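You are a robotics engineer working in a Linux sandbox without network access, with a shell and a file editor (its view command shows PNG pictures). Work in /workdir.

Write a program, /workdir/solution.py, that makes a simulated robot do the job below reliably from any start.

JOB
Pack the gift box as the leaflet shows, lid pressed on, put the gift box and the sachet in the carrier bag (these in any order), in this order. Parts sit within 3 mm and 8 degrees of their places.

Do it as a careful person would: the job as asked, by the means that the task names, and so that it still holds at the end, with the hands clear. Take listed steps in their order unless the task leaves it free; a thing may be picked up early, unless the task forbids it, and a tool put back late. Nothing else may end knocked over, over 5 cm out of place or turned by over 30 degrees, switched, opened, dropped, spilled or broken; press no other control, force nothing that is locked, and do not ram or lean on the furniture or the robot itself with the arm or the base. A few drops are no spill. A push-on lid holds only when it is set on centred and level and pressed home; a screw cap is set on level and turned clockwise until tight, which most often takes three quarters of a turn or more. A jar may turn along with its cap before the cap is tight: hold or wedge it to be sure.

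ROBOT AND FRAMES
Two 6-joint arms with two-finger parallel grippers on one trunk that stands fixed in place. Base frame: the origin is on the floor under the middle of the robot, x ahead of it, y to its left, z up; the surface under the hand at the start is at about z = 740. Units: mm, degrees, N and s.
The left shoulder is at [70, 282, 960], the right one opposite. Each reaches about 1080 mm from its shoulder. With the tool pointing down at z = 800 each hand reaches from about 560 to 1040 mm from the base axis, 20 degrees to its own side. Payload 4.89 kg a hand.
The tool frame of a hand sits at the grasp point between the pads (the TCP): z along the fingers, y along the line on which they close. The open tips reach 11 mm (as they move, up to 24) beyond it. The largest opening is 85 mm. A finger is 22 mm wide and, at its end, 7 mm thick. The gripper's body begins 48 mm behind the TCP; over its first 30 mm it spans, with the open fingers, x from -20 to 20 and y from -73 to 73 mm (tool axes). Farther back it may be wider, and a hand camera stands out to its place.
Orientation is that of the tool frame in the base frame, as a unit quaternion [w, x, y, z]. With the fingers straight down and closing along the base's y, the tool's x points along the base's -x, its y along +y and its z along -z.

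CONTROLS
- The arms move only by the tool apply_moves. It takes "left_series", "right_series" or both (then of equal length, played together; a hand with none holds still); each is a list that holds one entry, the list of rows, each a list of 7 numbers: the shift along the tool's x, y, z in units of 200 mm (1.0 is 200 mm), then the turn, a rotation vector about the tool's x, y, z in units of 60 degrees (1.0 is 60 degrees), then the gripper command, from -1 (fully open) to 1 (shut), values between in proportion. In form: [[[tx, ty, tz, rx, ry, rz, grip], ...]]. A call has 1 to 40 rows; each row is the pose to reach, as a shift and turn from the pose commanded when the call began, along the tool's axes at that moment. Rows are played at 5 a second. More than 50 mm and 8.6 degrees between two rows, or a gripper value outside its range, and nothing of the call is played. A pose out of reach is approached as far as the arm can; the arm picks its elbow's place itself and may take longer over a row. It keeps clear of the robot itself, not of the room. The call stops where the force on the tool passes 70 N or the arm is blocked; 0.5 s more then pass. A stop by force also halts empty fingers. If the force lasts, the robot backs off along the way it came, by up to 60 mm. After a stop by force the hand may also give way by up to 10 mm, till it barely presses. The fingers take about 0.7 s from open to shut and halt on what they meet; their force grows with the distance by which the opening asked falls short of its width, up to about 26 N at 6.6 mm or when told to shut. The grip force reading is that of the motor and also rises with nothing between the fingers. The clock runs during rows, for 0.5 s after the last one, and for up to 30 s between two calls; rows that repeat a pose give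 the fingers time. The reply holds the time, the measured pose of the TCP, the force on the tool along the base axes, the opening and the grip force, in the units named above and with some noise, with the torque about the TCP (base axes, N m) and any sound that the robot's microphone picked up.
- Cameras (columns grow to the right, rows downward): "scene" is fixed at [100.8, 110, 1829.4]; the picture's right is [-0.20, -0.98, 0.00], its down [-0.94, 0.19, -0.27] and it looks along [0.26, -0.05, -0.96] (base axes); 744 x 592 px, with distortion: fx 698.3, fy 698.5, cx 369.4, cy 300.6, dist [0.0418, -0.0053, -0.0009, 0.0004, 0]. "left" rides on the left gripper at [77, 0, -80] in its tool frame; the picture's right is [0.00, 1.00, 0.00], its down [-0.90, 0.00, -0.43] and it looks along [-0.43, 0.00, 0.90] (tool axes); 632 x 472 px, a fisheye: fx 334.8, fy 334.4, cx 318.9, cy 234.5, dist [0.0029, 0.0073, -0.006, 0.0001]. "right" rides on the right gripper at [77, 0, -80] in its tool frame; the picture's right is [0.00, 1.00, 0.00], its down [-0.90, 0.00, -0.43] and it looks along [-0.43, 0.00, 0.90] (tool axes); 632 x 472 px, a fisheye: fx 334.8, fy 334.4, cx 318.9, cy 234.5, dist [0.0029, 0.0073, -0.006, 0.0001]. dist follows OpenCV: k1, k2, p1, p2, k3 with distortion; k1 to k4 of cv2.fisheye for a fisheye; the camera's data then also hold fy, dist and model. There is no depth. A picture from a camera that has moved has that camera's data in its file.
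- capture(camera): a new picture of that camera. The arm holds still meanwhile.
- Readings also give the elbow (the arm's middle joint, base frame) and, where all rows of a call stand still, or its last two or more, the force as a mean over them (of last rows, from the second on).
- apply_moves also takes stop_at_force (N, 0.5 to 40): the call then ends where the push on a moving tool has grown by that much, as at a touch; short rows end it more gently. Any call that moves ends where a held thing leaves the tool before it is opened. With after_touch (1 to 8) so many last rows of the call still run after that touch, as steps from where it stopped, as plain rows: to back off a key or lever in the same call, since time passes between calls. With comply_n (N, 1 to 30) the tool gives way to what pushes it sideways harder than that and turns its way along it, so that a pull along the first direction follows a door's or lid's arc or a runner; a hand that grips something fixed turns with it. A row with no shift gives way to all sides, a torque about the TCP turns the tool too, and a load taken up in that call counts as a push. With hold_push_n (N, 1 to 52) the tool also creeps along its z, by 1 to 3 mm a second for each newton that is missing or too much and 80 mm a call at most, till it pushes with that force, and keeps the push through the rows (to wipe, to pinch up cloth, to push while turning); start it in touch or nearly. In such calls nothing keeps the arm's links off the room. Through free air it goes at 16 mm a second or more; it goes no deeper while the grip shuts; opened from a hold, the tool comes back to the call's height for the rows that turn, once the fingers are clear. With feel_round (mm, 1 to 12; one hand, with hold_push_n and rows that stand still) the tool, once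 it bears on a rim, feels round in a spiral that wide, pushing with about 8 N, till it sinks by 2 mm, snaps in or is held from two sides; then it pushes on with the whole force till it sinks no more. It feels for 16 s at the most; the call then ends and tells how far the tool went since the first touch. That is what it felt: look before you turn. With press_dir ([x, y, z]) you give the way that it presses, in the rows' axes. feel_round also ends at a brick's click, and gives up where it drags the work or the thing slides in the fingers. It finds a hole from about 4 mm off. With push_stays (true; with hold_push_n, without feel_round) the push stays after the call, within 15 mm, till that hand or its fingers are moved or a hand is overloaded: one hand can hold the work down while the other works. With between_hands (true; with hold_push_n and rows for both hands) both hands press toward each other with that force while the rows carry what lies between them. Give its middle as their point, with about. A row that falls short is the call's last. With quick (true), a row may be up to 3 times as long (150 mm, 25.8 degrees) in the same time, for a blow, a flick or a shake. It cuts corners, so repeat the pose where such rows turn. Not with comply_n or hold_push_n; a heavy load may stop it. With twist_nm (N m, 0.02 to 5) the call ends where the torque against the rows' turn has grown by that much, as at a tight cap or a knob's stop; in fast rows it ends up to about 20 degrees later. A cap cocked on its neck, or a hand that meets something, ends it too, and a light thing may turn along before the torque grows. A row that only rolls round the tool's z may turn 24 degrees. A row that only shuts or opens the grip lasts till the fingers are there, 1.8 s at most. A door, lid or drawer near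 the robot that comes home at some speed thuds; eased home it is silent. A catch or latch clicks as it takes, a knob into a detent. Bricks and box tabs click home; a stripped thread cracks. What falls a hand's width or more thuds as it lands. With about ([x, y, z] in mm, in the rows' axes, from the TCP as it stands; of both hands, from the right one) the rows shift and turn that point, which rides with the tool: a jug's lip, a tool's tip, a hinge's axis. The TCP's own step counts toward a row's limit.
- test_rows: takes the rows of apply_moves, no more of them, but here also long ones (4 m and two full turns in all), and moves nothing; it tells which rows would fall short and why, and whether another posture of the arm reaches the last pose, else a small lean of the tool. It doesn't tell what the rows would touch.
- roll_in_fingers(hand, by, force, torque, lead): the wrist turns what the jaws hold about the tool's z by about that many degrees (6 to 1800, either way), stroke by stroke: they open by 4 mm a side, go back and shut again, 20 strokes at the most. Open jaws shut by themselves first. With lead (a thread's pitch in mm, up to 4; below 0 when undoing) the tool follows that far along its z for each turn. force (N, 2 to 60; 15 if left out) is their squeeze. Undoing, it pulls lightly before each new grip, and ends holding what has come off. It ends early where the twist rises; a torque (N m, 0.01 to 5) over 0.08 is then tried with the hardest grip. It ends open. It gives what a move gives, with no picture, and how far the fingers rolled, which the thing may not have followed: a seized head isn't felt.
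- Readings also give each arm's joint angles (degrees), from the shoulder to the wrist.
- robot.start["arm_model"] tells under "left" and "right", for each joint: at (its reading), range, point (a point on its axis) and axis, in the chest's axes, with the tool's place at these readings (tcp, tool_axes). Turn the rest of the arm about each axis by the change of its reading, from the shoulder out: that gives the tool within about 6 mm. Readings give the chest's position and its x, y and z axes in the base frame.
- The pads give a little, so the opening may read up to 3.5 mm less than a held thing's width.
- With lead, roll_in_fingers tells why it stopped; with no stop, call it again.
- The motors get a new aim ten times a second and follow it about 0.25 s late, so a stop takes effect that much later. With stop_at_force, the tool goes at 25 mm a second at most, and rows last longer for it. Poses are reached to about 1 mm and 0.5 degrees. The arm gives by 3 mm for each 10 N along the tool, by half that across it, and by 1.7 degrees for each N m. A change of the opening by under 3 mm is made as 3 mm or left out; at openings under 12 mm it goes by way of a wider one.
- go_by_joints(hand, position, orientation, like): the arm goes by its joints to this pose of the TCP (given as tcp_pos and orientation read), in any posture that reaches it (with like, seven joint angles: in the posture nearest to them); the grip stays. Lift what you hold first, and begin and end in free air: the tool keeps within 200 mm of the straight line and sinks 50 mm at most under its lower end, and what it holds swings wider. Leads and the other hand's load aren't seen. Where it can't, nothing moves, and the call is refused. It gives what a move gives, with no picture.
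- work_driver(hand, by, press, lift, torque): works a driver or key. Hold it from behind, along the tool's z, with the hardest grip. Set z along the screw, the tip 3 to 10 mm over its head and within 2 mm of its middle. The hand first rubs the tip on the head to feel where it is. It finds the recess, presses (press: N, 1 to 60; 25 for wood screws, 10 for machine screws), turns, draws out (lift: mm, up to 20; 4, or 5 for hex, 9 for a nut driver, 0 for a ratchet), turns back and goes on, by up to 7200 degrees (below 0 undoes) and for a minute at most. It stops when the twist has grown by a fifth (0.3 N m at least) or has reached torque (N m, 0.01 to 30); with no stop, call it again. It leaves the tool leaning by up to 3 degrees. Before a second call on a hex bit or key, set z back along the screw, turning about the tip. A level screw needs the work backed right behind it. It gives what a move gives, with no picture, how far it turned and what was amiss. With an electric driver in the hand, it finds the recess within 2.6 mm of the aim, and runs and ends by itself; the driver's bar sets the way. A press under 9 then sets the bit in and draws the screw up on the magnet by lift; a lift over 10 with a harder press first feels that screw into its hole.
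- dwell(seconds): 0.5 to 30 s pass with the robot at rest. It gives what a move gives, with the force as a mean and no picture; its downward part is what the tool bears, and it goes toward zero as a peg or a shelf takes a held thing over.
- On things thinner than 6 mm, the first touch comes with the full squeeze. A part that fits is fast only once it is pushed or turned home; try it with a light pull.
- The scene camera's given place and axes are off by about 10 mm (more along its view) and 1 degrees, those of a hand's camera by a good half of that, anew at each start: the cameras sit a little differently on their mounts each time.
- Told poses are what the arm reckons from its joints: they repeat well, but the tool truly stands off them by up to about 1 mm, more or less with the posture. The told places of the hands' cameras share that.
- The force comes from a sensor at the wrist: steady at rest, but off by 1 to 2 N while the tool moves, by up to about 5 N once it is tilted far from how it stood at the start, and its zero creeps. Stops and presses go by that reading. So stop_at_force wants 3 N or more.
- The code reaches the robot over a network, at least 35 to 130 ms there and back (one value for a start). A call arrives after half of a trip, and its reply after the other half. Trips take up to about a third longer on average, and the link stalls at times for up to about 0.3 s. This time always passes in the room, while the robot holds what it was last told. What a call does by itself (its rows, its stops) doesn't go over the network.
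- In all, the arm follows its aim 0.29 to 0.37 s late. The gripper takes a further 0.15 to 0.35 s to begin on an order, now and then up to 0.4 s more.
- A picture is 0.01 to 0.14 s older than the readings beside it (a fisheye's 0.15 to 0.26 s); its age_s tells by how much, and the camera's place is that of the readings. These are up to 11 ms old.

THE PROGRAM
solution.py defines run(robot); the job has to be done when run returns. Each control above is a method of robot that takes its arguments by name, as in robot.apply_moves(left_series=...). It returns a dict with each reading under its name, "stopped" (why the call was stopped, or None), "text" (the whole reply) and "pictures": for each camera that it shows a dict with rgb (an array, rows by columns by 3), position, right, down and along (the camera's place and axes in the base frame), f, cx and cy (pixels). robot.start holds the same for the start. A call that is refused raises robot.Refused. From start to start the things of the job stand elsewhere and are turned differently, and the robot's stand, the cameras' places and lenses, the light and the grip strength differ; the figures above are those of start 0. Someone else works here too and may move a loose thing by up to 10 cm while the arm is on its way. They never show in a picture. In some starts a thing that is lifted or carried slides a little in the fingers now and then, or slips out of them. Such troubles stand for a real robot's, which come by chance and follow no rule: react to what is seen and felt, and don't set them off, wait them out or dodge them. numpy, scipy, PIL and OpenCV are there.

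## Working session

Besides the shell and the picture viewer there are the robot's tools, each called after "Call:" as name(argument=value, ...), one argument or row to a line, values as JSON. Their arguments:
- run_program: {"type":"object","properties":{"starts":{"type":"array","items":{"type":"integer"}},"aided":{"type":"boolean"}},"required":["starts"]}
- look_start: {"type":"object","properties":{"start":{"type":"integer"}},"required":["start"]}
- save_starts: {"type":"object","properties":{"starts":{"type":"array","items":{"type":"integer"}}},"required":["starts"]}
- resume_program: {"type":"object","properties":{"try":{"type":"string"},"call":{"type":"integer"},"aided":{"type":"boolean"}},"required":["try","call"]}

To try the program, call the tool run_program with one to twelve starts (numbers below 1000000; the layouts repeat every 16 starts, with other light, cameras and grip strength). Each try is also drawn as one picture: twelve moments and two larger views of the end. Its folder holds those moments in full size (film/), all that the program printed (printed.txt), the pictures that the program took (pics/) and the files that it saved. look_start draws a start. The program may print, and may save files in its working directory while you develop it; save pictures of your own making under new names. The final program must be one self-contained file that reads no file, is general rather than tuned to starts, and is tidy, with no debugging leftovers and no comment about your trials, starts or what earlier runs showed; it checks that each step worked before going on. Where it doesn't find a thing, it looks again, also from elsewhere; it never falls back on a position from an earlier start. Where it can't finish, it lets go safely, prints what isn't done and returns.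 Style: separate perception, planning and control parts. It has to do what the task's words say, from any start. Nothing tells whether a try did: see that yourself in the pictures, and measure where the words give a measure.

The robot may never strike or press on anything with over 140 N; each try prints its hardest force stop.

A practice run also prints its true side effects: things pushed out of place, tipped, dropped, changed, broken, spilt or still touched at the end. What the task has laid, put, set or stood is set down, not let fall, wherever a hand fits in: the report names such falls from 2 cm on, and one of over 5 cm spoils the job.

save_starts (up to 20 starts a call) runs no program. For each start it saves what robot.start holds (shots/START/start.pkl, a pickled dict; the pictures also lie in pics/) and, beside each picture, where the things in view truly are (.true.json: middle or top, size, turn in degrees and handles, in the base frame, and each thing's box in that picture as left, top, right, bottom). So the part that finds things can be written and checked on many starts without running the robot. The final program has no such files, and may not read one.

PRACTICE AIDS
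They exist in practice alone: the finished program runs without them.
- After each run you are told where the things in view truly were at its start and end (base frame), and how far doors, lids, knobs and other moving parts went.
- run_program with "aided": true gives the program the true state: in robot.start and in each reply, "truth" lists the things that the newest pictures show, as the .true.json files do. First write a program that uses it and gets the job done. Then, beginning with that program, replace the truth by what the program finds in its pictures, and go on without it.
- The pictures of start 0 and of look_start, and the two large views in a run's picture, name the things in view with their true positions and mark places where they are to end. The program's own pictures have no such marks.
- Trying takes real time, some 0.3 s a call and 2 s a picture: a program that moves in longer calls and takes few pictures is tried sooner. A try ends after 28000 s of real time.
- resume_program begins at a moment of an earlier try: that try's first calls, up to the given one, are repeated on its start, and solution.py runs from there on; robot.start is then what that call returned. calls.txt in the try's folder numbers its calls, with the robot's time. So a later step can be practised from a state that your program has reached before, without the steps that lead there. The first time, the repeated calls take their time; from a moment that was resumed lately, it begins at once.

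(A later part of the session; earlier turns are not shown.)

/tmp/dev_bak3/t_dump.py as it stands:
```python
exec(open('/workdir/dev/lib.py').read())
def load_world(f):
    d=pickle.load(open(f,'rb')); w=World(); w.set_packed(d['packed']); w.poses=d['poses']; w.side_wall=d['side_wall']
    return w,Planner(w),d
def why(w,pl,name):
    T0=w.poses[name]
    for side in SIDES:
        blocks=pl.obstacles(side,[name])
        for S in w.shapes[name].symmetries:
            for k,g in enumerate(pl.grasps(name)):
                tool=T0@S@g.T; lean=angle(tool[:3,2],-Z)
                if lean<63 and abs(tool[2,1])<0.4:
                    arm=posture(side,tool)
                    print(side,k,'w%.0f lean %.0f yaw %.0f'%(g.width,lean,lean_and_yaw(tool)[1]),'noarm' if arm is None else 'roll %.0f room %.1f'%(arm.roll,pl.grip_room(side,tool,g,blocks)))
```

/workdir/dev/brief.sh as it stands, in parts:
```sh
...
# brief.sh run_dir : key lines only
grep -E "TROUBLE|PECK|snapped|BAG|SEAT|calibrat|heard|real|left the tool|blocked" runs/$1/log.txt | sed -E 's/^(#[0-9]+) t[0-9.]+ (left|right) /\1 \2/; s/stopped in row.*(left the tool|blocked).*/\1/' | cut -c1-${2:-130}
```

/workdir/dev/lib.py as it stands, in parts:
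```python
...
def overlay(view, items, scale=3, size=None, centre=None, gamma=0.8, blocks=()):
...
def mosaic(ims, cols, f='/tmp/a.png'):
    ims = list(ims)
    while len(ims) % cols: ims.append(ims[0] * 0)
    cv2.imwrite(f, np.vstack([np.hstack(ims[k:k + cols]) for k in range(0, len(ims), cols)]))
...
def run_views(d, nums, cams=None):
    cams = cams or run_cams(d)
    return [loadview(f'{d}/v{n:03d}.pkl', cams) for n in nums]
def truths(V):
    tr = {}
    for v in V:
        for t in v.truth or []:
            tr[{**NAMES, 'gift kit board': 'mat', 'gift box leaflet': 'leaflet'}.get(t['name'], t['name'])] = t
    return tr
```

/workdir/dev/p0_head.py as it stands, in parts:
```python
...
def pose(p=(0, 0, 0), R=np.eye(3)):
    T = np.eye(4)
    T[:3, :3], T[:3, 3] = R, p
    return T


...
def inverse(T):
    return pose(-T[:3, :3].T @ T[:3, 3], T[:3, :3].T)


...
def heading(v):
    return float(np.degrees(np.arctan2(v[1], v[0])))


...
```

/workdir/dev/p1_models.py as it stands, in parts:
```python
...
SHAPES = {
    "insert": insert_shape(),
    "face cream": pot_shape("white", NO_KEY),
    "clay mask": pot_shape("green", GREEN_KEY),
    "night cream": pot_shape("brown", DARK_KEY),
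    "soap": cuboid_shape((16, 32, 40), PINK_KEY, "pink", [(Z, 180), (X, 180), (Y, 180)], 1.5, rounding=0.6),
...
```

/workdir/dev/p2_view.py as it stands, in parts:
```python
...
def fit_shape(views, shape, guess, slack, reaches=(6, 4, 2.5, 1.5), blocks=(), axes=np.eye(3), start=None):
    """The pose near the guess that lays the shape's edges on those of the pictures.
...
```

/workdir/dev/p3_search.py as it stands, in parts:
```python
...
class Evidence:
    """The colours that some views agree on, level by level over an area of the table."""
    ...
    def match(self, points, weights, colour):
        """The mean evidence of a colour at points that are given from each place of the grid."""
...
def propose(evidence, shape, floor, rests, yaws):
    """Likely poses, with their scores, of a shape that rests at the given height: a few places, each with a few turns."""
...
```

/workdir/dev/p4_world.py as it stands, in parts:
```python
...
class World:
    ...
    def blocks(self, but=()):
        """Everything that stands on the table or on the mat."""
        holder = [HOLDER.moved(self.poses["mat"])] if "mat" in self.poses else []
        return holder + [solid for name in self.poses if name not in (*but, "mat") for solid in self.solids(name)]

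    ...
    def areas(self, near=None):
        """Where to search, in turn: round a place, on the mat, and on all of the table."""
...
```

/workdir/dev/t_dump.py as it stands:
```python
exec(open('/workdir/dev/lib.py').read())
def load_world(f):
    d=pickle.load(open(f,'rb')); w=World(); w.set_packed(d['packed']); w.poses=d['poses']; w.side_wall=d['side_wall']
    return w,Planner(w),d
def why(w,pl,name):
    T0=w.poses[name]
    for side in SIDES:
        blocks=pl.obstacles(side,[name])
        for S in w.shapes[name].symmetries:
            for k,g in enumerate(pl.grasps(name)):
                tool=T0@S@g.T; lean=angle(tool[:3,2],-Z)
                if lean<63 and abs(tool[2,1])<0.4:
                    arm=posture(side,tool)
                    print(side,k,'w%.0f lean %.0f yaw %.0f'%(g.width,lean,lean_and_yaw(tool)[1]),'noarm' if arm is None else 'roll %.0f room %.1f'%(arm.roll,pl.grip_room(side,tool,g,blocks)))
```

View /tmp/a.png

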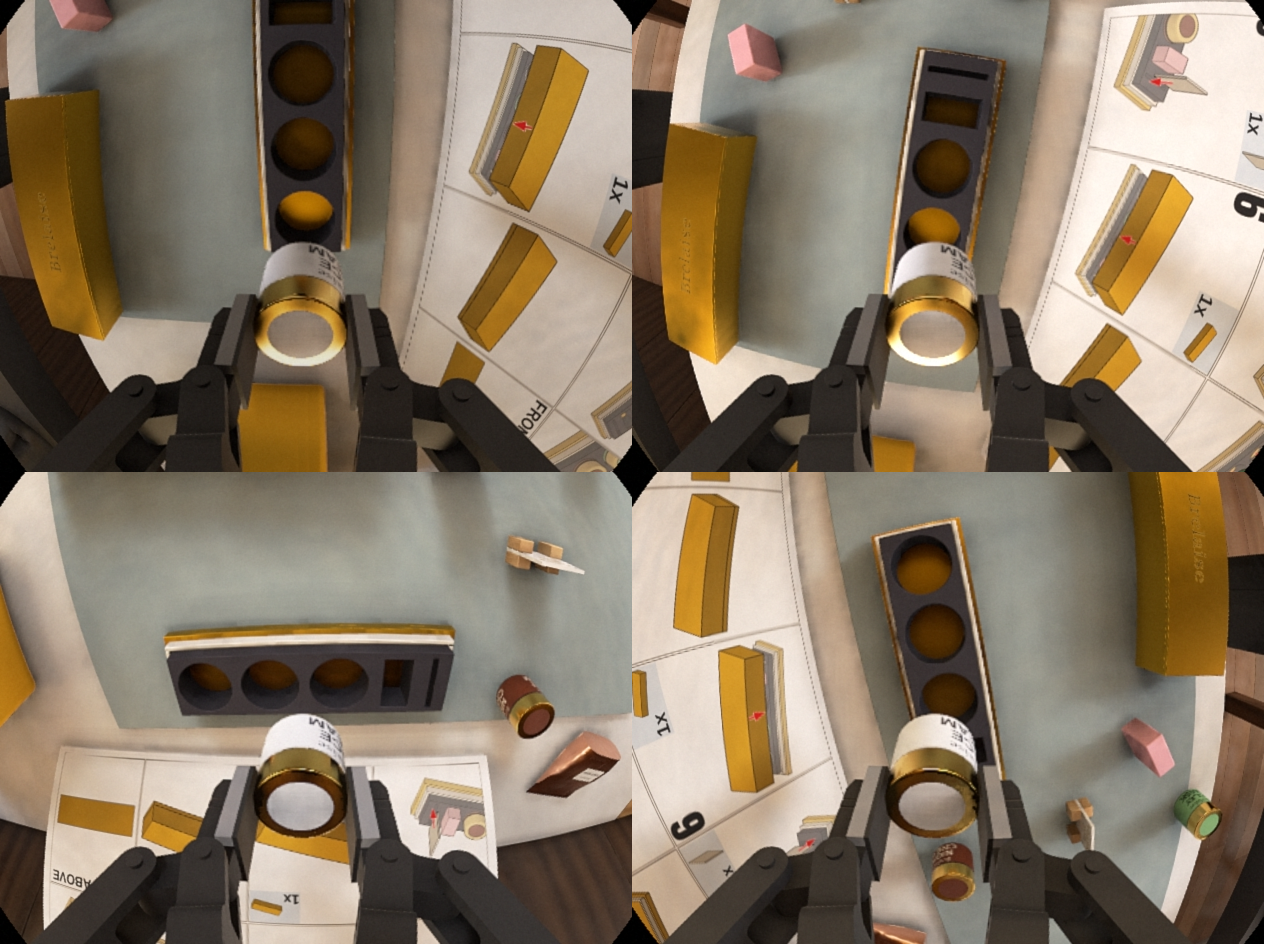

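```bash
cd /workdir && n=$(grep -n "pack the insert 0" runs/025_start100/log.txt | cut -d: -f1); sed -n "$((n)),$((n+175))p" runs/025_start100/log.txt | sed 's/np.float64//g' | grep -v -E "capture|proposals|print lead|^rim|^(lid|sachet|clay mask|night cream|soap|face cream|tag) refit" | cut -c1-150
```

```text
===== pack the insert 0 
insert transfers 4 [('right', 0.2, True), ('left', 0.2, True), ('right', 1.9, True), ('left', 1.9, True)]
#85 t169.1 right  [459.1, -61.2, 869.6] F [-0.9, -0.3, 0.5] w 85.3 0.1  
insert refit 1 [(0.92), (0.92)] 350 col 1.02 moved [0.06 0.23 0.05] err [ 0.3 -1.2  0. ] tilt 0.0
insert newest 0.92 350
#87 t171.7 right  [459.1, -61.2, 869.6] F [-0.7, -0.4, 0.6] w 28.1 0.1  
#89 t177.5 right  [456.9, -75.6, 856.4] F [-0.6, 0.1, 0.5] w 28.1 0.2  
insert refit 2 [(0.92), (0.91)] 745 col 0.98 moved [-0.04 -0.05 -0.13] err [ 0.2 -1.3 -0.1] tilt 0.0
insert newest 0.92 395
TRUTH insert [457.0, -72.0, 758.0] -> [410.0, -59.0, 758.0] 0
#91 t179.8 right  [457.0, -76.1, 811.4] F [-0.3, -0.2, 0.3] w 28.1 0.0  
insert refit 3 [(0.65), (0.65)] 1102 col 0.70 moved [-0.  0.  0.] err [ 47.2 -14.3  -0.1] tilt 0.0
insert newest 0.05 357
TROUBLE the insert is not where it was w092.pkl
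===== pack the insert 1 recover
#93 t182.8 right {'stop_at_force': 8} [456.9, -76.3, 843.3] F [-0.6, -0.2, -0.6] M [0.03, -0.08, -0.02] w 28.1 0.1  
#95 t188.4 right  [466.9, -127.5, 958.9] F [-0.4, 0.0, -0.8] w 28.1 0.1  
#98 t191.1 right  [466.9, 61.5, 961.1] F [-0.2, -1.0, -0.4] w 28.1 0.0  
#101 t193.8 right  [486.8, 251.6, 962.0] F [-0.9, -1.3, -0.5] w 28.1 0.0  
#104 t199.3 right  [472.2, 262.5, 959.5] F [-1.0, -0.6, 0.2] w 28.1 0.0  
#107 t202.6 right  [450.2, -17.3, 961.9] F [-0.6, 0.2, 0.1] w 28.1 0.1  
#110 t207.3 right  [508.3, 194.3, 963.9] F [-0.8, -0.8, -0.7] w 28.1 0.0  
#113 t214.3 right  [466.8, -81.0, 888.7] F [-0.9, 0.0, -0.7] w 28.1 0.1  
#114 t216.5 right  [462.6, -104.7, 882.5] F [-0.4, -0.6, -0.3] w 28.1 0.1  
#117 t221.6 right  [440.5, -73.3, 884.4] F [-0.3, -0.9, -0.8] w 28.1 0.1  
#120 t227.0 right  [462.8, -41.6, 882.4] F [-1.1, -1.0, -0.3] w 28.1 0.2  
insert SEAT [ 1.19 -0.36 -0.16 -4.02 -0.5   0.17] rise 2.2 s 0.21 1702 col 0.02
box refit 9 [(0.94), (0.94)] 1224 col 1.01 moved [ 0.01 -0.31  0.25] err [ 0.3 -1.2  0.1] tilt 0.0
insert refit 9 [(0.65), (0.65)] 1775 col 0.79 moved [-0.02 -0.04 -0.18] err [ -5.7 -48.    0.3] tilt 0.0
===== pack the insert 1 
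insert transfers 4 [('right', 0.2, True), ('left', 0.2, True), ('left', 1.8, True), ('right', 1.9, True)]
#125 t242.7 right  [403.3, -119.8, 870.0] F [-0.7, -0.5, 0.0] w 28.1 0.0  
insert refit 1 [(0.51), (0.51)] 336 col 0.79 moved [ 0.    0.25 -0.21] err [ -5.7 -47.8   0. ] tilt 0.0
insert newest 0.51 336
#128 t248.8 right  [404.4, -104.2, 856.3] F [-1.2, -0.6, 0.2] w 28.1 0.1  
insert refit 2 [(0.53), (0.52)] 731 col 0.76 moved [0.07 0.01 0.06] err [ -5.6 -47.8   0.1] tilt 0.0
insert newest 0.53 395
#130 t251.1 right  [405.3, -104.3, 811.4] F [-0.8, -0.8, 0.6] w 28.1 0.0  
insert refit 3 [(0.5), (0.49)] 1061 col 0.74 moved [0.07 0.1  0.03] err [ -5.5 -47.7   0.1] tilt 0.0
insert newest 0.44 331
#132 t254.3 right {'stop_at_force': 6} [404.9, -104.3, 781.6] F [-0.5, -0.9, 0.2] M [0.13, -0.07, 0.01] w 28.1 0.1  
#133 t256.1 right  [404.9, -104.3, 781.6] F [-0.9, -0.9, 0.4] w 6.5 28.4  
TRUTH insert [410.0, -59.0, 758.0] -> [410.0, -58.0, 784.0] 0
#134 t257.9 right  [405.2, -103.7, 806.9] F [-0.9, -0.3, -0.6] w 6.5 28.4  
insert lifted, error [ 0.12  0.   -0.03  0.   -0.02 -0.  ]
TRUTH soap [475.0, 44.0, 766.0] -> [493.0, 54.0, 766.0] 0
#136 t260.7 right  [542.2, -46.2, 854.2] F [-1.0, -0.8, -0.1] w 6.5 28.0  
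insert in hand [-0.61  0.21 -0.04 -0.   -0.62 -0.17] s 0.30 305
box refit 1 [(0.95), (0.94)] 148 col 0.99 moved [-0.03  0.19 -0.17] err [ 0.2 -1.  -0. ] tilt 0.0
box newest 0.95 148
#138 t262.7 right  [542.2, -46.8, 806.3] F [-0.8, -1.6, 3.4] w 7.3 28.8  
insert in hand [ 3.49  0.   -1.05  0.12  6.35 -0.21] s 0.33 315
box refit 2 [(0.95), (0.94)] 282 col 1.00 moved [-0.04  0.03 -0.03] err [ 0.2 -1.  -0.1] tilt 0.0
box newest 0.91 134
#140 t264.3 right  [542.3, -46.6, 803.0] F [-1.1, -1.5, 3.5] w 7.6 28.8  
#141 t265.5 right  [541.6, -46.4, 802.2] F [-0.4, -1.4, 3.1] w 7.6 28.3  
TRUTH insert [541.0, 0.0, 786.0] -> [542.0, 0.0, 782.0] 13
#142 t267.4 right {'stop_at_force': 4.5} [542.6, -45.5, 794.9] F [-0.8, -1.7, 2.1] M [0.4, -0.12, 0.03] w 8.4 29.1 stopped in row 7 (right hand): the 
insert PECK 0 0 short 9.5
#143 t284.8 right {'hold_push_n': 6, 'feel_round': 4} [542.2, -46.7, 794.5] F [-0.6, -1.0, 5.4] M [0.29, -0.15, 0.09] w 8.4 28.7  ['the right tool wen
insert PECK felt round [-0.26 -0.62  9.13]
TRUTH insert [542.0, -1.0, 781.0] -> [542.0, -1.0, 787.0] 9
#144 t286.2 right  [541.9, -46.8, 803.4] F [-0.9, -1.0, 0.4] w 7.6 28.7  
TRUTH clay mask [554.0, 92.0, 768.0] -> [554.0, 95.0, 766.0] 0
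#146 t288.0 right  [542.0, -45.5, 854.6] F [-0.8, -0.7, -0.5] w 6.5 28.1  
insert in hand [-0.19  0.03 -0.19 -0.83 -1.2   0.21] s 0.33 307
box refit 1 [(0.95), (0.95)] 147 col 0.99 moved [-0.18 -0.24  0.1 ] err [ 0.  -0.2  0. ] tilt 0.0
box newest 0.95 147
#148 t290.0 right  [542.1, -46.3, 805.9] F [-1.2, -1.0, 2.8] w 7.3 29.0  
insert in hand [ 2.53  0.1  -0.63 -0.24  3.96  0.63] s 0.19 314
box refit 2 [(0.94), (0.93)] 281 col 1.00 moved [-0.1  -0.02 -0.05] err [-0.1 -0.2 -0. ] tilt 0.0
box newest 0.91 134
#150 t291.6 right  [541.8, -46.5, 802.6] F [-1.5, -0.6, 3.3] w 7.6 28.7  
#151 t292.8 right  [542.4, -46.4, 802.5] F [-1.4, -0.4, 3.1] w 7.6 29.1  
TRUTH insert [542.0, -1.0, 786.0] -> [542.0, 0.0, 781.0] 12
#152 t294.6 right {'stop_at_force': 4.5} [542.3, -46.4, 795.3] F [-1.1, -0.5, 1.7] M [0.24, -0.15, 0.01] w 8.1 28.5 stopped in row 6 (right hand): the
insert PECK 0 0 short 9.9
TRUTH clay mask [555.0, 94.0, 766.0] -> [557.0, 96.0, 768.0] 9
#153 t312.0 right {'hold_push_n': 6, 'feel_round': 4} [542.4, -47.5, 795.2] F [-0.3, -1.1, 6.5] M [0.34, -0.1, 0.13] w 8.1 29.2  ['the right tool went
insert PECK felt round [ 0.33 -1.21  9.78]
TRUTH insert [543.0, -2.0, 781.0] -> [542.0, -1.0, 786.0] 9
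#154 t313.4 right  [541.6, -46.9, 803.0] F [-0.8, -0.8, 0.6] w 7.6 28.8  
TRUTH clay mask [556.0, 97.0, 768.0] -> [556.0, 100.0, 766.0] 0
#156 t315.1 right  [542.2, -46.7, 854.4] F [-0.9, -0.8, -0.3] w 6.5 28.1  
insert in hand [-0.21  0.14  0.79 -1.15 -1.34  0.27] s 0.35 308
box refit 1 [(0.95), (0.94)] 147 col 0.99 moved [ 0.24 -1.78  0.05] err [ 0.2 -1.   0. ] tilt 0.0
box newest 0.95 147
#158 t317.2 right  [542.3, -47.7, 806.7] F [-1.2, -1.4, 2.5] w 7.3 28.5  
insert in hand [ 4.15  0.05 -1.39 -0.83 13.23 -0.39] s 0.32 315
box refit 2 [(0.94), (0.94)] 281 col 1.00 moved [-0.1   0.02 -0.05] err [ 0.1 -1.  -0. ] tilt 0.0
box newest 0.91 134
TRUTH insert [543.0, -2.0, 787.0] -> [543.0, -3.0, 784.0] 9
#160 t318.8 right  [542.4, -49.5, 802.2] F [-1.7, -0.8, 2.7] w 7.6 28.6  
#161 t320.0 right  [542.5, -49.6, 802.1] F [-1.5, -1.0, 2.4] w 7.6 28.8  
TRUTH insert [543.0, -3.0, 784.0] -> [543.0, -3.0, 780.0] 12
#162 t321.8 right {'stop_at_force': 4.5} [542.5, -49.2, 795.7] F [-1.1, -0.3, 1.8] M [0.19, -0.16, 0.02] w 7.6 29.0 stopped in row 6 (right hand): the
insert PECK -1.1 0 short 10.2
TRUTH clay mask [557.0, 99.0, 767.0] -> [558.0, 102.0, 768.0] 7
#163 t339.2 right {'hold_push_n': 6, 'feel_round': 4} [542.3, -50.3, 795.8] F [-0.5, -0.5, 5.2] M [0.3, -0.16, 0.11] w 7.6 28.6  ['the right tool went
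insert PECK felt round [ 0.16 -2.11 10.36]
TRUTH insert [544.0, -4.0, 780.0] -> [543.0, -4.0, 785.0] 8
#164 t340.6 right  [542.3, -50.3, 803.5] F [-1.0, -0.7, 0.5] w 7.3 29.1  
#166 t342.4 right  [541.5, -48.8, 854.0] F [-1.0, -0.5, -0.8] w 6.5 28.4  
insert in hand [-0.04  0.04  1.14 -1.13 -1.45  0.48] s 0.37 310
box refit 1 [(0.96), (0.95)] 147 col 0.99 moved [-0.03 -1.67 -0.  ] err [ 0.  -0.7 -0. ] tilt 0.0
box newest 0.96 147
#168 t344.5 right  [543.0, -49.3, 805.2] F [-1.0, -0.6, 0.3] w 6.5 28.2  
insert in hand [ 0.4  -0.09  0.35 -0.63 -0.94  0.49] s 0.29 310
box refit 2 [(0.95), (0.94)] 281 col 1.00 moved [0.07 0.02 0.02] err [ 0.1 -0.6 -0. ] tilt 0.0
box newest 0.91 134
#170 t346.1 right  [541.7, -49.0, 802.8] F [-0.9, -0.4, 0.0] w 6.5 28.0  
#171 t347.3 right  [542.9, -48.5, 802.5] F [-1.2, -0.8, 0.0] w 6.5 28.8  
TRUTH insert [544.0, -3.0, 778.0] -> [544.0, -3.0, 772.0] 6
#172 t349.6 right {'stop_at_force': 4.5} [543.1, -49.2, 792.1] F [-0.9, -0.6, 1.2] M [0.2, -0.15, 0.0] w 6.8 28.9 stopped in row 9 (right hand): the f
insert PECK 1.1 0 short 6.6
TRUTH clay mask [557.0, 104.0, 766.0] -> [558.0, 107.0, 766.0] 0
#173 t367.0 right {'hold_push_n': 6, 'feel_round': 4} [543.7, -50.1, 792.0] F [0.6, 0.4, 6.6] M [0.26, -0.25, -0.07] w 6.8 28.0  ['the right tool went
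insert PECK felt round [ 1.48 -0.07  6.53]
TRUTH insert [544.0, -4.0, 772.0] -> [543.0, -5.0, 779.0] 2
#174 t368.6 right  [542.1, -51.1, 802.9] F [-1.1, -0.7, -0.8] w 6.5 28.6  
TROUBLE the insert does not go into its place w174.pkl
===== pack the insert 2 recover
#175 t371.0 right {'stop_at_force': 8} [542.0, -50.9, 834.7] F [-1.5, -1.3, -0.8] M [0.18, -0.22, -0.01] w 6.5 28.2  
insert transfers 2 [('right', 0.3, False), ('right', 1.0, False)]
#178 t378.7 right  [408.0, 211.7, 807.8] F [-0.9, -0.9, 0.4] w 6.5 28.2  
insert in hand [-0.07  0.01  0.84 -0.43 -1.    0.33] s 0.44 309
TRUTH insert [408.0, 258.0, 784.0] -> [406.0, 255.0, 766.0] 1
#180 t380.3 right  [407.4, 209.7, 791.2] F [-1.0, -0.6, 0.6] w 6.5 27.9  
TRUTH insert [406.0, 255.0, 766.0] -> [406.0, 256.0, 759.0] 1
#181 t382.4 right {'stop_at_force': 3.5} [407.4, 210.6, 783.8] F [-0.6, -0.6, 1.3] M [0.1, -0.15, 0.01] w 6.5 28.0 stopped in row 7 (right hand): the 
#182 t383.9 right  [407.3, 210.5, 783.8] F [-0.5, -1.1, 0.5] w 24.0 0.0  
#183 t386.4 right  [408.7, 211.0, 838.8] F [-1.3, -0.5, -0.1] w 24.0 0.1  
#185 t391.4 right  [484.2, -123.2, 958.8] F [-0.7, -0.4, -0.2] w 24.0 0.0  
#188 t394.0 right  [475.5, 63.5, 961.8] F [-1.4, -1.2, 0.0] w 24.0 0.1  
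#191 t396.7 right  [495.8, 253.5, 960.8] F [-1.0, -1.5, -0.4] w 24.0 0.1  
#194 t402.2 right  [475.6, 247.4, 959.5] F [-1.0, -0.8, 0.1] w 24.0 0.0  
#197 t405.6 right  [451.0, -24.6, 961.8] F [-1.0, -0.4, -0.5] w 24.0 0.1  
```

```bash
cd /workdir && n=$(grep -n "pack the night cream 0" runs/025_start101/log.txt | cut -d: -f1); sed -n "$((n)),$((n+165))p" runs/025_start101/log.txt | sed 's/np.float64//g' | grep -v -E "capture|proposals|print lead|^rim|^(lid|sachet|clay mask|soap|face cream|tag) refit|newest" | cut -c1-150 | sed -E 's/stopped in row.*/STOP/'
```

```text
===== pack the night cream 0 
night cream transfers 0 []
night cream transfers 113 [('left', 0.6, False), ('right', 0.9, False), ('left', 0.8, False), ('left', 0.9, False)]
#202 t416.0 right  [311.3, -403.3, 1071.5] F [0.1, 1.5, 0.5] w 70.1 0.1  
#206 t421.4 left  [282.2, 241.4, 877.0] F [0.2, 1.5, 1.7] w 45.6 0.1  
night cream refit 1 [(0.83), (0.81), (0.47)] 142 col 0.92 moved [ 0.63  0.31 -0.1 ] err [ 0.3  0.8 -0.1] tilt 0.0
#208 t423.1 left  [282.3, 241.5, 877.0] F [-0.2, 1.4, 2.1] w 51.6 0.1  
#210 t429.9 left  [330.8, 246.1, 846.2] F [-2.1, 0.3, 2.5] w 51.6 0.2  
night cream refit 2 [(0.8), (0.77), (0.53)] 269 col 0.96 moved [ 0.01  0.09 -0.07] err [ 0.3  0.9 -0.2] tilt 0.0
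#212 t432.0 left  [307.9, 250.9, 808.2] F [-2.2, 0.0, 2.3] w 51.6 0.0  
night cream refit 3 [(0.8), (0.76), (0.5)] 349 col 0.97 moved [ 0.05 -0.07  0.03] err [ 0.4  0.9 -0.2] tilt 0.0
#214 t434.9 left {'stop_at_force': 6} [293.5, 252.3, 781.9] F [-1.7, 0.0, 2.6] M [-0.1, -0.37, 0.06] w 51.6 0.0  
#215 t437.4 left  [293.6, 252.2, 782.0] F [-1.9, 0.0, 2.6] w 33.6 14.7  
TRUTH night cream [284.0, 254.0, 766.0] -> [284.0, 254.0, 791.0] 0
#216 t439.1 left  [293.1, 252.2, 806.3] F [-1.8, -0.6, 1.3] w 33.6 14.4  
night cream lifted, error [-0.05  0.    0.33 -0.   -0.24  0.  ]
TRUTH night cream [284.0, 254.0, 791.0] -> [308.0, 53.0, 767.0] 1
#218 t442.4 left  [314.7, 45.6, 806.7] F [-0.7, 1.1, 2.5] w 33.1 14.4  
night cream in hand [ 0.03  0.05  0.29  0.06 -0.6   0.04] s 0.21 70
#220 t443.8 left  [315.6, 43.9, 799.1] F [0.3, 1.8, 22.3] w 33.1 14.9  
#221 t445.8 left {'stop_at_force': 3.5} [314.6, 44.4, 790.3] F [-1.0, 0.5, 2.4] M [-0.24, -0.27, 0.07] w 33.1 14.8 STOP
#222 t447.3 left  [314.2, 44.9, 790.2] F [-0.7, 0.5, 3.2] w 46.3 0.2  
#223 t449.6 left  [333.3, 25.8, 837.5] F [-0.9, 1.2, 2.4] w 46.3 0.1  
night cream transfers 2 [('right', -0.3, True), ('left', 0.5, True)]
#225 t457.9 left  [270.0, 690.7, 1078.3] F [0.1, -0.8, 1.0] w 46.3 0.1  
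#229 t462.8 right  [295.1, 55.3, 876.9] F [-0.2, -0.2, 0.1] w 70.1 0.1  
night cream refit 1 [(0.77), (0.74)] 140 col 0.92 moved [-0.09  0.34  0.03] err [ 0.1 -0.  -0.2] tilt 0.0
#231 t464.6 right  [295.1, 55.3, 877.0] F [-0.1, -0.2, -0.2] w 52.1 0.0  
#233 t470.4 right  [307.0, 51.3, 870.7] F [0.2, 0.1, 0.7] w 52.1 0.1  
night cream refit 2 [(0.71), (0.69)] 278 col 0.95 moved [-0.07  0.11  0.08] err [ 0.1  0.1 -0.1] tilt 0.0
#235 t472.5 right  [307.2, 51.9, 826.7] F [0.7, 0.9, 0.4] w 52.1 0.1  
night cream refit 3 [(0.71), (0.69)] 417 col 0.96 moved [-0.09  0.16  0.16] err [-0.   0.2  0.1] tilt 0.0
#237 t475.7 right {'stop_at_force': 6} [306.2, 52.2, 795.3] F [-0.7, 0.5, 1.1] M [-0.06, -0.1, 0.02] w 52.1 0.1  
#238 t478.0 right  [307.0, 52.0, 795.5] F [-0.6, 0.6, 0.6] w 34.1 14.3  
TRUTH night cream [307.0, 52.0, 766.0] -> [307.0, 53.0, 781.0] 2
#239 t479.7 right  [307.1, 52.8, 820.3] F [0.2, 0.1, 0.1] w 34.1 15.2  
night cream lifted, error [-0.17  0.   -0.46 -0.    0.11  0.  ]
#241 t482.8 right  [494.3, -13.2, 878.1] F [0.0, 0.2, -0.3] w 34.1 15.1  
night cream in hand [ 0.25 -0.32  0.24  0.04  4.76  0.  ] s 0.28 101
box refit 1 [(0.94), (0.91)] 241 col 0.87 moved [0.05 0.35 0.1 ] err [-0.1  0.8  0. ] tilt 0.0
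#243 t484.8 right  [493.7, -12.2, 829.9] F [0.7, 1.2, 1.0] w 34.1 14.6  
night cream in hand [-0.79 -0.11 -0.13 -0.09  0.56  0.  ] s 0.22 99
box refit 2 [(0.85), (0.84)] 518 col 0.90 moved [-0.17 -0.07 -0.08] err [-0.2  0.7 -0.1] tilt 0.0
#245 t486.4 right  [493.5, -12.3, 826.4] F [0.3, 1.1, 0.6] w 34.1 14.9  
#246 t487.6 right  [494.4, -13.4, 826.4] F [0.3, 0.9, 0.1] w 34.1 14.9  
TRUTH night cream [494.0, -13.0, 787.0] -> [494.0, -13.0, 771.0] 2
#247 t490.3 right {'stop_at_force': 4.5} [494.3, -12.6, 810.4] F [0.1, 0.7, 0.8] M [-0.1, 0.0, 0.02] w 34.1 14.8 STOP
night cream PECK 0 0 short 11.0
#248 t507.6 right {'hold_push_n': 6, 'feel_round': 4} [494.5, -12.9, 809.7] F [0.4, 2.2, 5.2] M [-0.07, -0.03, 0.02] w 34.1 15.1  ['the right tool wen
night cream PECK felt round [ 0.73 -0.19 10.33]
TRUTH night cream [495.0, -13.0, 770.0] -> [494.0, -14.0, 787.0] 1
#249 t509.2 right  [494.4, -14.1, 826.7] F [1.0, 0.9, -0.2] w 34.1 14.9  
#251 t510.9 right  [493.8, -12.0, 878.3] F [0.5, 0.5, 0.3] w 34.1 14.8  
night cream in hand [-0.8   0.01 -0.13  0.06  0.91 -0.  ] s 0.24 98
box refit 1 [(0.88), (0.89)] 244 col 0.86 moved [ 0.01 -0.35  0.07] err [-0.2 -0.7  0. ] tilt 0.0
#253 t512.9 right  [493.8, -13.2, 829.7] F [0.1, 0.3, 0.6] w 34.1 15.6  
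night cream in hand [ 6.   -0.23 -4.3  -0.04 -5.07  0.01] s 0.35 98
box refit 2 [(0.92), (0.87)] 516 col 0.91 moved [-0.05 -0.02 -0.  ] err [-0.3 -0.7  0. ] tilt 0.0
#255 t514.4 right  [493.8, -13.1, 826.6] F [-0.6, 0.2, 0.2] w 34.1 14.4  
#256 t515.6 right  [493.9, -12.3, 826.5] F [-0.4, 0.4, 0.4] w 34.1 14.5  
TRUTH night cream [494.0, -12.0, 787.0] -> [494.0, -13.0, 770.0] 1
#257 t518.4 right {'stop_at_force': 4.5} [493.5, -12.7, 809.8] F [-0.1, 0.9, 1.4] M [-0.09, -0.05, 0.03] w 34.1 14.4 STOP
night cream PECK 0 0 short 10.4
#258 t535.8 right {'hold_push_n': 6, 'feel_round': 4} [493.6, -13.4, 809.6] F [1.2, 2.7, 7.0] M [-0.04, -0.13, 0.05] w 34.1 14.4  ['the right tool wen
night cream PECK felt round [ 0.01 -0.33 10.17]
TRUTH night cream [494.0, -13.0, 770.0] -> [493.0, -14.0, 787.0] 0
#259 t537.3 right  [492.9, -14.0, 826.6] F [0.3, 0.9, -0.3] w 34.1 14.8  
#261 t539.0 right  [494.3, -12.7, 878.3] F [0.2, 0.8, -0.3] w 33.6 14.3  
night cream in hand [ 5.59 -0.13 -6.55  0.06 -9.06  0.02] s 0.44 94
box refit 1 [(0.89), (0.92)] 243 col 0.79 moved [-0.87 -0.86  0.  ] err [-0.1 -0.5  0. ] tilt 0.0
#263 t541.2 right  [494.6, -4.8, 821.5] F [0.4, 0.1, -0.2] w 33.6 14.4  
night cream in hand [ 1.36 -0.11  0.48  0.01  3.42 -0.  ] s 0.48 108
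box refit 2 [(0.94), (0.9)] 517 col 0.92 moved [0.21 0.48 0.  ] err [ 0.1 -0.1  0. ] tilt 0.0
TRUTH box [496.0, 5.0, 755.0] -> [497.0, 8.0, 755.0] 0
TRUTH insert [496.0, 5.0, 762.0] -> [497.0, 9.0, 762.0] 0
TRUTH face cream [507.0, 70.0, 770.0] -> [508.0, 73.0, 770.0] 0
TRUTH clay mask [500.0, 29.0, 770.0] -> [501.0, 32.0, 770.0] 0
TRUTH night cream [494.0, -11.0, 782.0] -> [494.0, -7.0, 781.0] 6
#265 t542.8 right  [494.6, -3.1, 820.4] F [0.6, -0.8, 0.5] w 33.6 14.4  
#266 t544.0 right  [494.4, -3.2, 819.2] F [0.2, -0.7, 0.9] w 33.6 14.0  
TRUTH night cream [494.0, -7.0, 780.0] -> [494.0, -7.0, 771.0] 5
#267 t546.1 right {'stop_at_force': 4.5} [494.3, -3.4, 810.8] F [0.4, 0.0, 1.5] M [0.02, 0.02, 0.04] w 33.6 14.5 STOP
night cream PECK -1.1 0 short 18.2
TRUTH box [497.0, 9.0, 755.0] -> [498.0, 14.0, 755.0] 0
TRUTH insert [498.0, 10.0, 762.0] -> [497.0, 15.0, 762.0] 0
TRUTH face cream [508.0, 74.0, 770.0] -> [511.0, 79.0, 770.0] 0
TRUTH clay mask [501.0, 33.0, 770.0] -> [503.0, 38.0, 770.0] 0
TRUTH night cream [494.0, -7.0, 771.0] -> [493.0, -1.0, 770.0] 1
#268 t563.4 right {'hold_push_n': 6, 'feel_round': 4} [493.4, 0.8, 809.4] F [-2.3, -1.4, 7.8] M [0.01, 0.23, 0.03] w 33.6 14.3  ['the right tool went 
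night cream PECK felt round [-0.86  5.04 16.77]
TRUTH night cream [493.0, -1.0, 770.0] -> [494.0, -2.0, 781.0] 1
#269 t564.8 right  [494.5, 0.8, 820.1] F [0.2, 0.1, -0.4] w 33.6 14.5  
#271 t566.4 right  [494.3, -4.3, 871.4] F [0.3, -0.1, -0.1] w 33.6 14.7  
night cream in hand [ 0.05  0.03 -0.68  0.2  -0.69  0.02] s 0.39 112
box refit 1 [(0.56), (0.55)] 269 col 0.64 moved [-0.29 -0.4  -0.04] err [-2.2 -9.5 -0. ] tilt 0.0
TRUTH box [498.0, 14.0, 755.0] -> [496.0, 7.0, 755.0] 0
TRUTH insert [497.0, 15.0, 762.0] -> [496.0, 6.0, 762.0] 0
TRUTH face cream [511.0, 79.0, 770.0] -> [510.0, 71.0, 770.0] 0
TRUTH clay mask [503.0, 38.0, 770.0] -> [501.0, 30.0, 770.0] 0
#273 t568.5 right  [493.6, -3.3, 825.3] F [1.7, 2.2, 6.0] w 33.6 14.3  
night cream in hand [-0.65  0.05  0.62  0.19 -1.88  0.02] s 0.30 102
box refit 2 [(0.71), (0.66)] 553 col 0.84 moved [0.04 1.56 0.03] err [-0.2 -0.9 -0. ] tilt 0.0
TRUTH box [496.0, 7.0, 755.0] -> [496.0, 0.0, 755.0] 0
TRUTH insert [496.0, 6.0, 762.0] -> [495.0, -1.0, 762.0] 0
TRUTH face cream [510.0, 71.0, 770.0] -> [509.0, 64.0, 770.0] 0
TRUTH clay mask [501.0, 30.0, 770.0] -> [501.0, 23.0, 770.0] 0
TRUTH night cream [493.0, -12.0, 788.0] -> [492.0, -16.0, 784.0] 33
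#275 t570.0 right  [494.1, -4.4, 819.5] F [1.1, 1.8, 6.3] w 33.6 14.6  
#276 t571.3 right  [493.7, -4.7, 819.5] F [2.4, 2.0, 5.8] w 33.6 14.0  
#277 t572.5 right {'stop_at_force': 4.5} [493.4, -4.9, 819.5] F [1.0, 0.4, 1.6] M [-0.03, 0.15, 0.03] w 33.6 14.6 STOP
night cream PECK 1.1 0 short 26.9
#278 t589.9 right {'hold_push_n': 6, 'feel_round': 4} [493.7, -5.4, 818.9] F [1.4, 1.8, 5.2] M [-0.02, 0.04, 0.04] w 33.1 14.3  ['the right tool went 
night cream PECK felt round [-0.02 -2.4  26.3 ]
#279 t591.0 right  [492.7, -6.6, 819.9] F [0.4, 0.1, -0.6] w 33.1 14.4  
TROUBLE the night cream does not go into its place w279.pkl
===== pack the night cream 1 recover
#280 t593.4 right {'stop_at_force': 8} [492.9, -6.3, 852.1] F [-0.2, 0.5, -0.1] M [-0.05, -0.02, 0.02] w 33.1 13.9  
night cream transfers 3 [('right', 0.0, False), ('right', 0.2, False), ('right', 1.6, False)]
#283 t621.6 right  [312.8, 57.3, 813.9] F [0.7, 0.5, -0.1] w 33.1 13.9  
night cream in hand [ 1.35 -0.81 -4.71 -0.54  3.09 -0.03] s 0.34 112
TRUTH night cream [304.0, 48.0, 779.0] -> [307.0, 50.0, 771.0] 43
#285 t623.0 right  [315.9, 59.8, 804.0] F [3.7, 1.9, 14.3] w 33.1 14.2  
#286 t624.5 right {'stop_at_force': 3.5} [315.6, 59.5, 803.2] F [0.2, 0.3, 0.7] M [-0.03, 0.03, 0.05] w 33.1 14.2 STOP
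TROUBLE something is in the way of the night cream w286.pkl
===== pack the night cream 2 recover
#287 t626.8 right {'stop_at_force': 8} [314.4, 59.0, 835.9] F [0.5, 0.5, -0.1] M [-0.06, 0.07, 0.01] w 33.1 14.1  
night cream transfers 3 [('right', 0.0, False), ('right', 0.2, False), ('right', 1.6, False)]
#290 t654.8 right  [313.7, 58.2, 813.0] F [0.3, 0.3, -0.1] w 33.1 14.1  
night cream in hand [ 0.69 -0.64 -0.46 -0.36 -1.11 -0.03] s 0.23 123
TRUTH night cream [303.0, 48.0, 782.0] -> [304.0, 48.0, 771.0] 48
#292 t656.3 right  [314.4, 58.8, 801.8] F [0.6, 0.3, 7.1] w 33.1 14.0  
#293 t657.5 right {'stop_at_force': 3.5} [314.1, 59.0, 801.3] F [0.3, -0.1, -0.1] M [0.03, 0.04, 0.04] w 33.1 14.4 STOP
TROUBLE something is in the way of the night cream w293.pkl
===== pack the night cream 3 recover
#294 t659.9 right {'stop_at_force': 8} [313.5, 58.3, 833.4] F [0.6, -0.3, -0.1] M [0.05, 0.08, 0.01] w 33.1 14.7  
```

```bash
cd /workdir && cat > /tmp/t2.py <<'E'
exec(open('/workdir/dev/t_dump.py').read())
d='/workdir/runs/025_start100'
w, pl, dd = load_world(d+'/w092.pkl')
nums=[int(f[-7:-4]) for f in sorted(glob.glob(d+'/v*.pkl')) if 93<int(f[-7:-4])<123]
V=run_views(d,nums); print(truths(V)['insert'])
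sh=SHAPES['insert']
area=w.areas(np.array([457,-72,758]))[0]
step = float(np.clip(sh.size.max() / 45, 3, 6))
ev=Evidence(V,area,step,w.blocks())
slack = [2 * step + 2] * 3 + [np.clip(500 / sh.size.max(), 1, 12)] * 2 + [15]
reaches = np.geomspace(0.6 * step ** 2 + 1, 2.5, 4)
for s,T in propose(ev,sh,743,sh.rests,None):
    f=fit_shape(V,sh,T,slack,reaches,w.blocks())
    print('%.2f'%s,T[:3,3],'%.0f'%heading(T[:3,0]),T[:3,2], '->', f.T[:3,3], '%.0f %.2f'%(heading(f.T[:3,0]),f.support))
mosaic([v.rgb[...,::-1] for v in (V[0],V[4],V[6],V[7])],2)
E
python3 /tmp/t2.py
```

```text
{'name': 'black box insert', 'centre': [410.0, -59.0, 758.0], 'size': [176.0, 44.0, 24.0], 'yaw': 83.0, 'tilt': 0, 'foot_top_z': [746.0, 770.0]}
0.18 [ 404.8  -100.78  755.  ] 84 [ 0. -0.  1.] -> [ 403.97 -101.27  758.4 ] 83 0.53
0.18 [ 404.8  -100.78  755.  ] -96 [-0.  0.  1.] -> [ 403.33 -106.69  758.37] -97 0.65
0.18 [412.61 -46.15 755.  ] -100 [-0.  0.  1.] -> [411.62 -47.67 754.38] -98 0.32
0.18 [412.61 -46.15 755.  ] 80 [ 0. -0.  1.] -> [410.87 -47.81 756.47] 83 0.38
0.05 [424.32 -89.08 830.8 ] 82 [ 0.99 -0.14  0.  ] -> [421.82 -89.71 831.55] 9 0.09
0.05 [424.32 -96.88 830.8 ] -102 [-0.98  0.21  0.  ] -> [424.63 -95.26 831.38] -128 0.12
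0.04 [ 424.32 -100.78  830.8 ] -133 [-0.73  0.68  0.  ] -> [425.74 -99.76 831.13] -144 0.10
0.04 [ 424.32 -100.78  830.8 ] 51 [ 0.78 -0.62  0.  ] -> [ 424.81 -101.16  829.65] 131 0.09
0.04 [432.12 -50.05 830.8 ] -102 [-0.98  0.21  0.  ] -> [432.25 -49.26 830.55] -95 0.14
0.04 [432.12 -50.05 830.8 ] 78 [ 0.98 -0.21  0.  ] -> [433.04 -49.87 829.81] -125 0.09
0.04 [428.22 -46.15 830.8 ] 51 [ 0.78 -0.62  0.  ] -> [427.98 -47.87 830.6 ] 101 0.10
0.04 [428.22 -46.15 830.8 ] -129 [-0.78  0.63  0.  ] -> [427.4  -48.04 831.05] 92 0.12
0.21 [ 408.71 -100.78  764.8 ] -93 [-1.    0.05  0.  ] -> [409.   -98.15 771.47] -92 0.13
0.20 [ 408.71 -100.78  764.8 ] 88 [ 1.   -0.04  0.  ] -> [409.44 -94.42 765.25] 88 0.14
0.20 [412.61 -46.15 764.8 ] -93 [-1.    0.05  0.  ] -> [412.57 -50.09 764.44] -91 0.18
0.20 [412.61 -57.86 764.8 ] 88 [ 1.   -0.04  0.  ] -> [412.67 -58.06 762.59] 87 0.25
```

View /tmp/a.png

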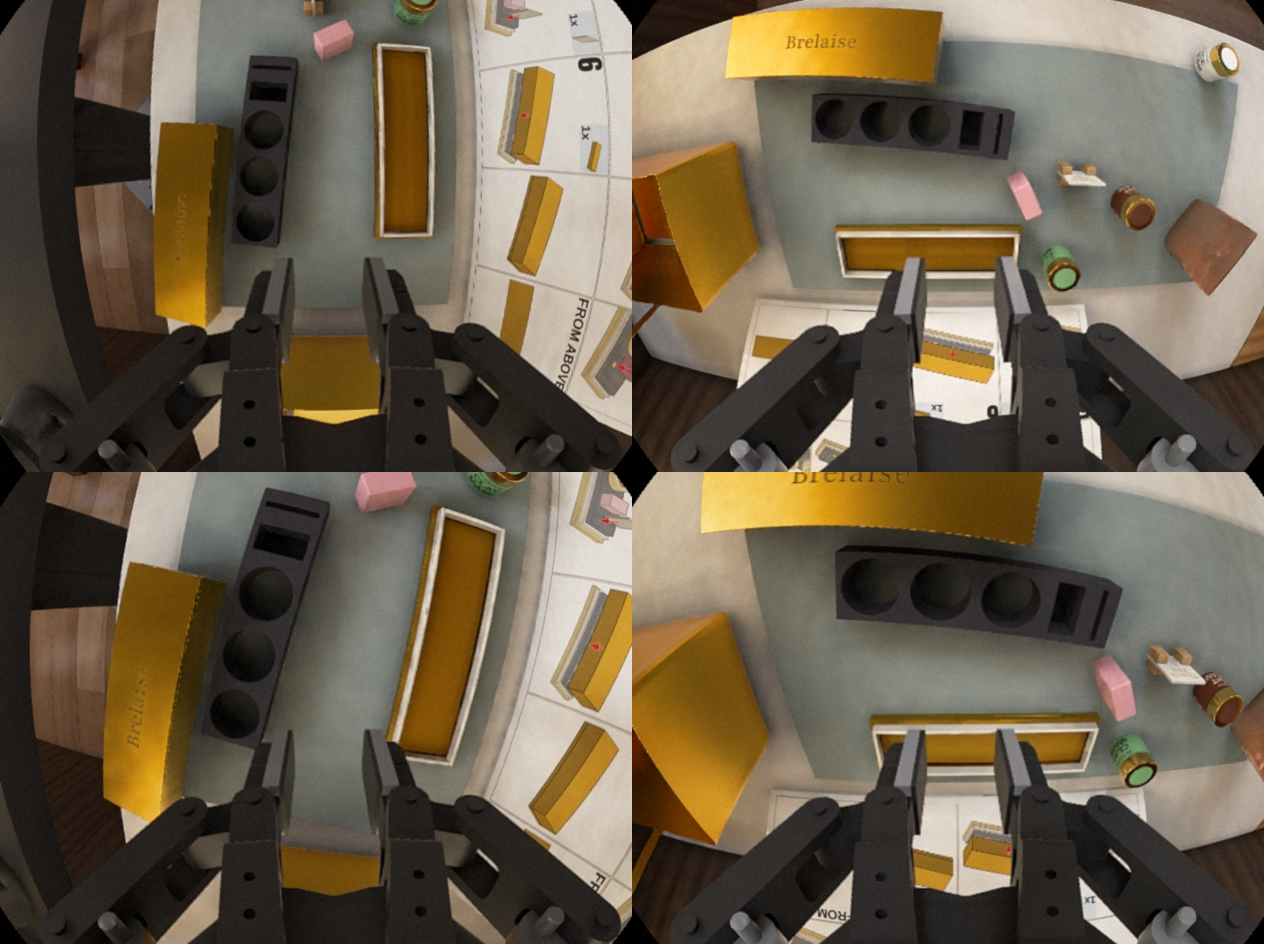

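```bash
cd /workdir && cat > /tmp/t2.py <<'E'
exec(open('/workdir/dev/t_dump.py').read())
d='/workdir/runs/025_start101'
V=run_views(d,[219,242,244,284])
ims=[]
for v in V:
    t=truths([v])['night cream']; T=pose(t['centre'])
    print((inverse(v.tool)@T)[:3,3], t['tilt'])
    f=fit_shape([v],SHAPES['night cream'],T,[3,3,3,5,5,1]); print(f.support,f.count,(inverse(v.tool)@f.T)[:3,3])
    ims.append(overlay(v,[(SHAPES['night cream'],f.T)],2,(600,440)))
mosaic(ims,2)
E
python3 /tmp/t2.py; cat > dev/stats.py <<'E'
import glob,re,sys,collections,numpy as np
S=collections.defaultdict(list)
for f in glob.glob('/workdir/runs/'+sys.argv[1]+'/log.txt'):
    for l in open(f):
        m=re.match(r'(.*) in hand \[(.*)\] s ([\d.]+) (\d+)',l)
        if m: S[m[1]].append((float(m[3]),f.split('/')[-2]))
for n,v in S.items():
    a=np.array([x[0] for x in v]); print(n,len(a),np.percentile(a,[0,2,5,10,25,50,90]).round(2), sorted(set(x[1][4:] for x in v if x[0]<0.45)))
E
python3 dev/stats.py "0{19,25}_*" ; python3 dev/stats.py "0[12][5-9]_*"
```

```text
[-10.86   0.68  39.44] 1
0.7808233511475478 68 [-10.95   0.29  38.92]
[-1.2  -0.14 40.05] 2
0.5964836833308126 111 [-0.5   0.02 39.23]
[-1.07 -0.18 39.74] 2
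0.6634689444429244 110 [ 1.06 -0.55 38.02]
[ 7.91 -0.05 35.68] 36
0.3778951395814421 122 [ 8.85 -1.02 35.7 ]
insert 67 [0.19 0.29 0.29 0.32 0.54 0.66 0.72] ['start100']
face cream 115 [0.73 0.75 0.76 0.77 0.82 0.84 0.87] []
clay mask 57 [0.51 0.65 0.66 0.69 0.78 0.83 0.87] []
night cream 63 [0.2  0.21 0.21 0.25 0.52 0.58 0.7 ] ['start101']
soap 51 [0.52 0.6  0.68 0.72 0.77 0.83 0.88] []
lid 53 [0.47 0.49 0.51 0.51 0.61 0.81 0.88] []
box 35 [0.35 0.36 0.39 0.4  0.43 0.47 0.6 ] ['start1', 'start102', 'start11', 'start14', 'start15', 'start2', 'start3', 'start4', 'start6', 'start96', 'start98', 'start99']
sachet 9 [0.19 0.2  0.21 0.23 0.25 0.38 0.69] ['start12', 'start13', 'start2', 'start4', 'start96']
```

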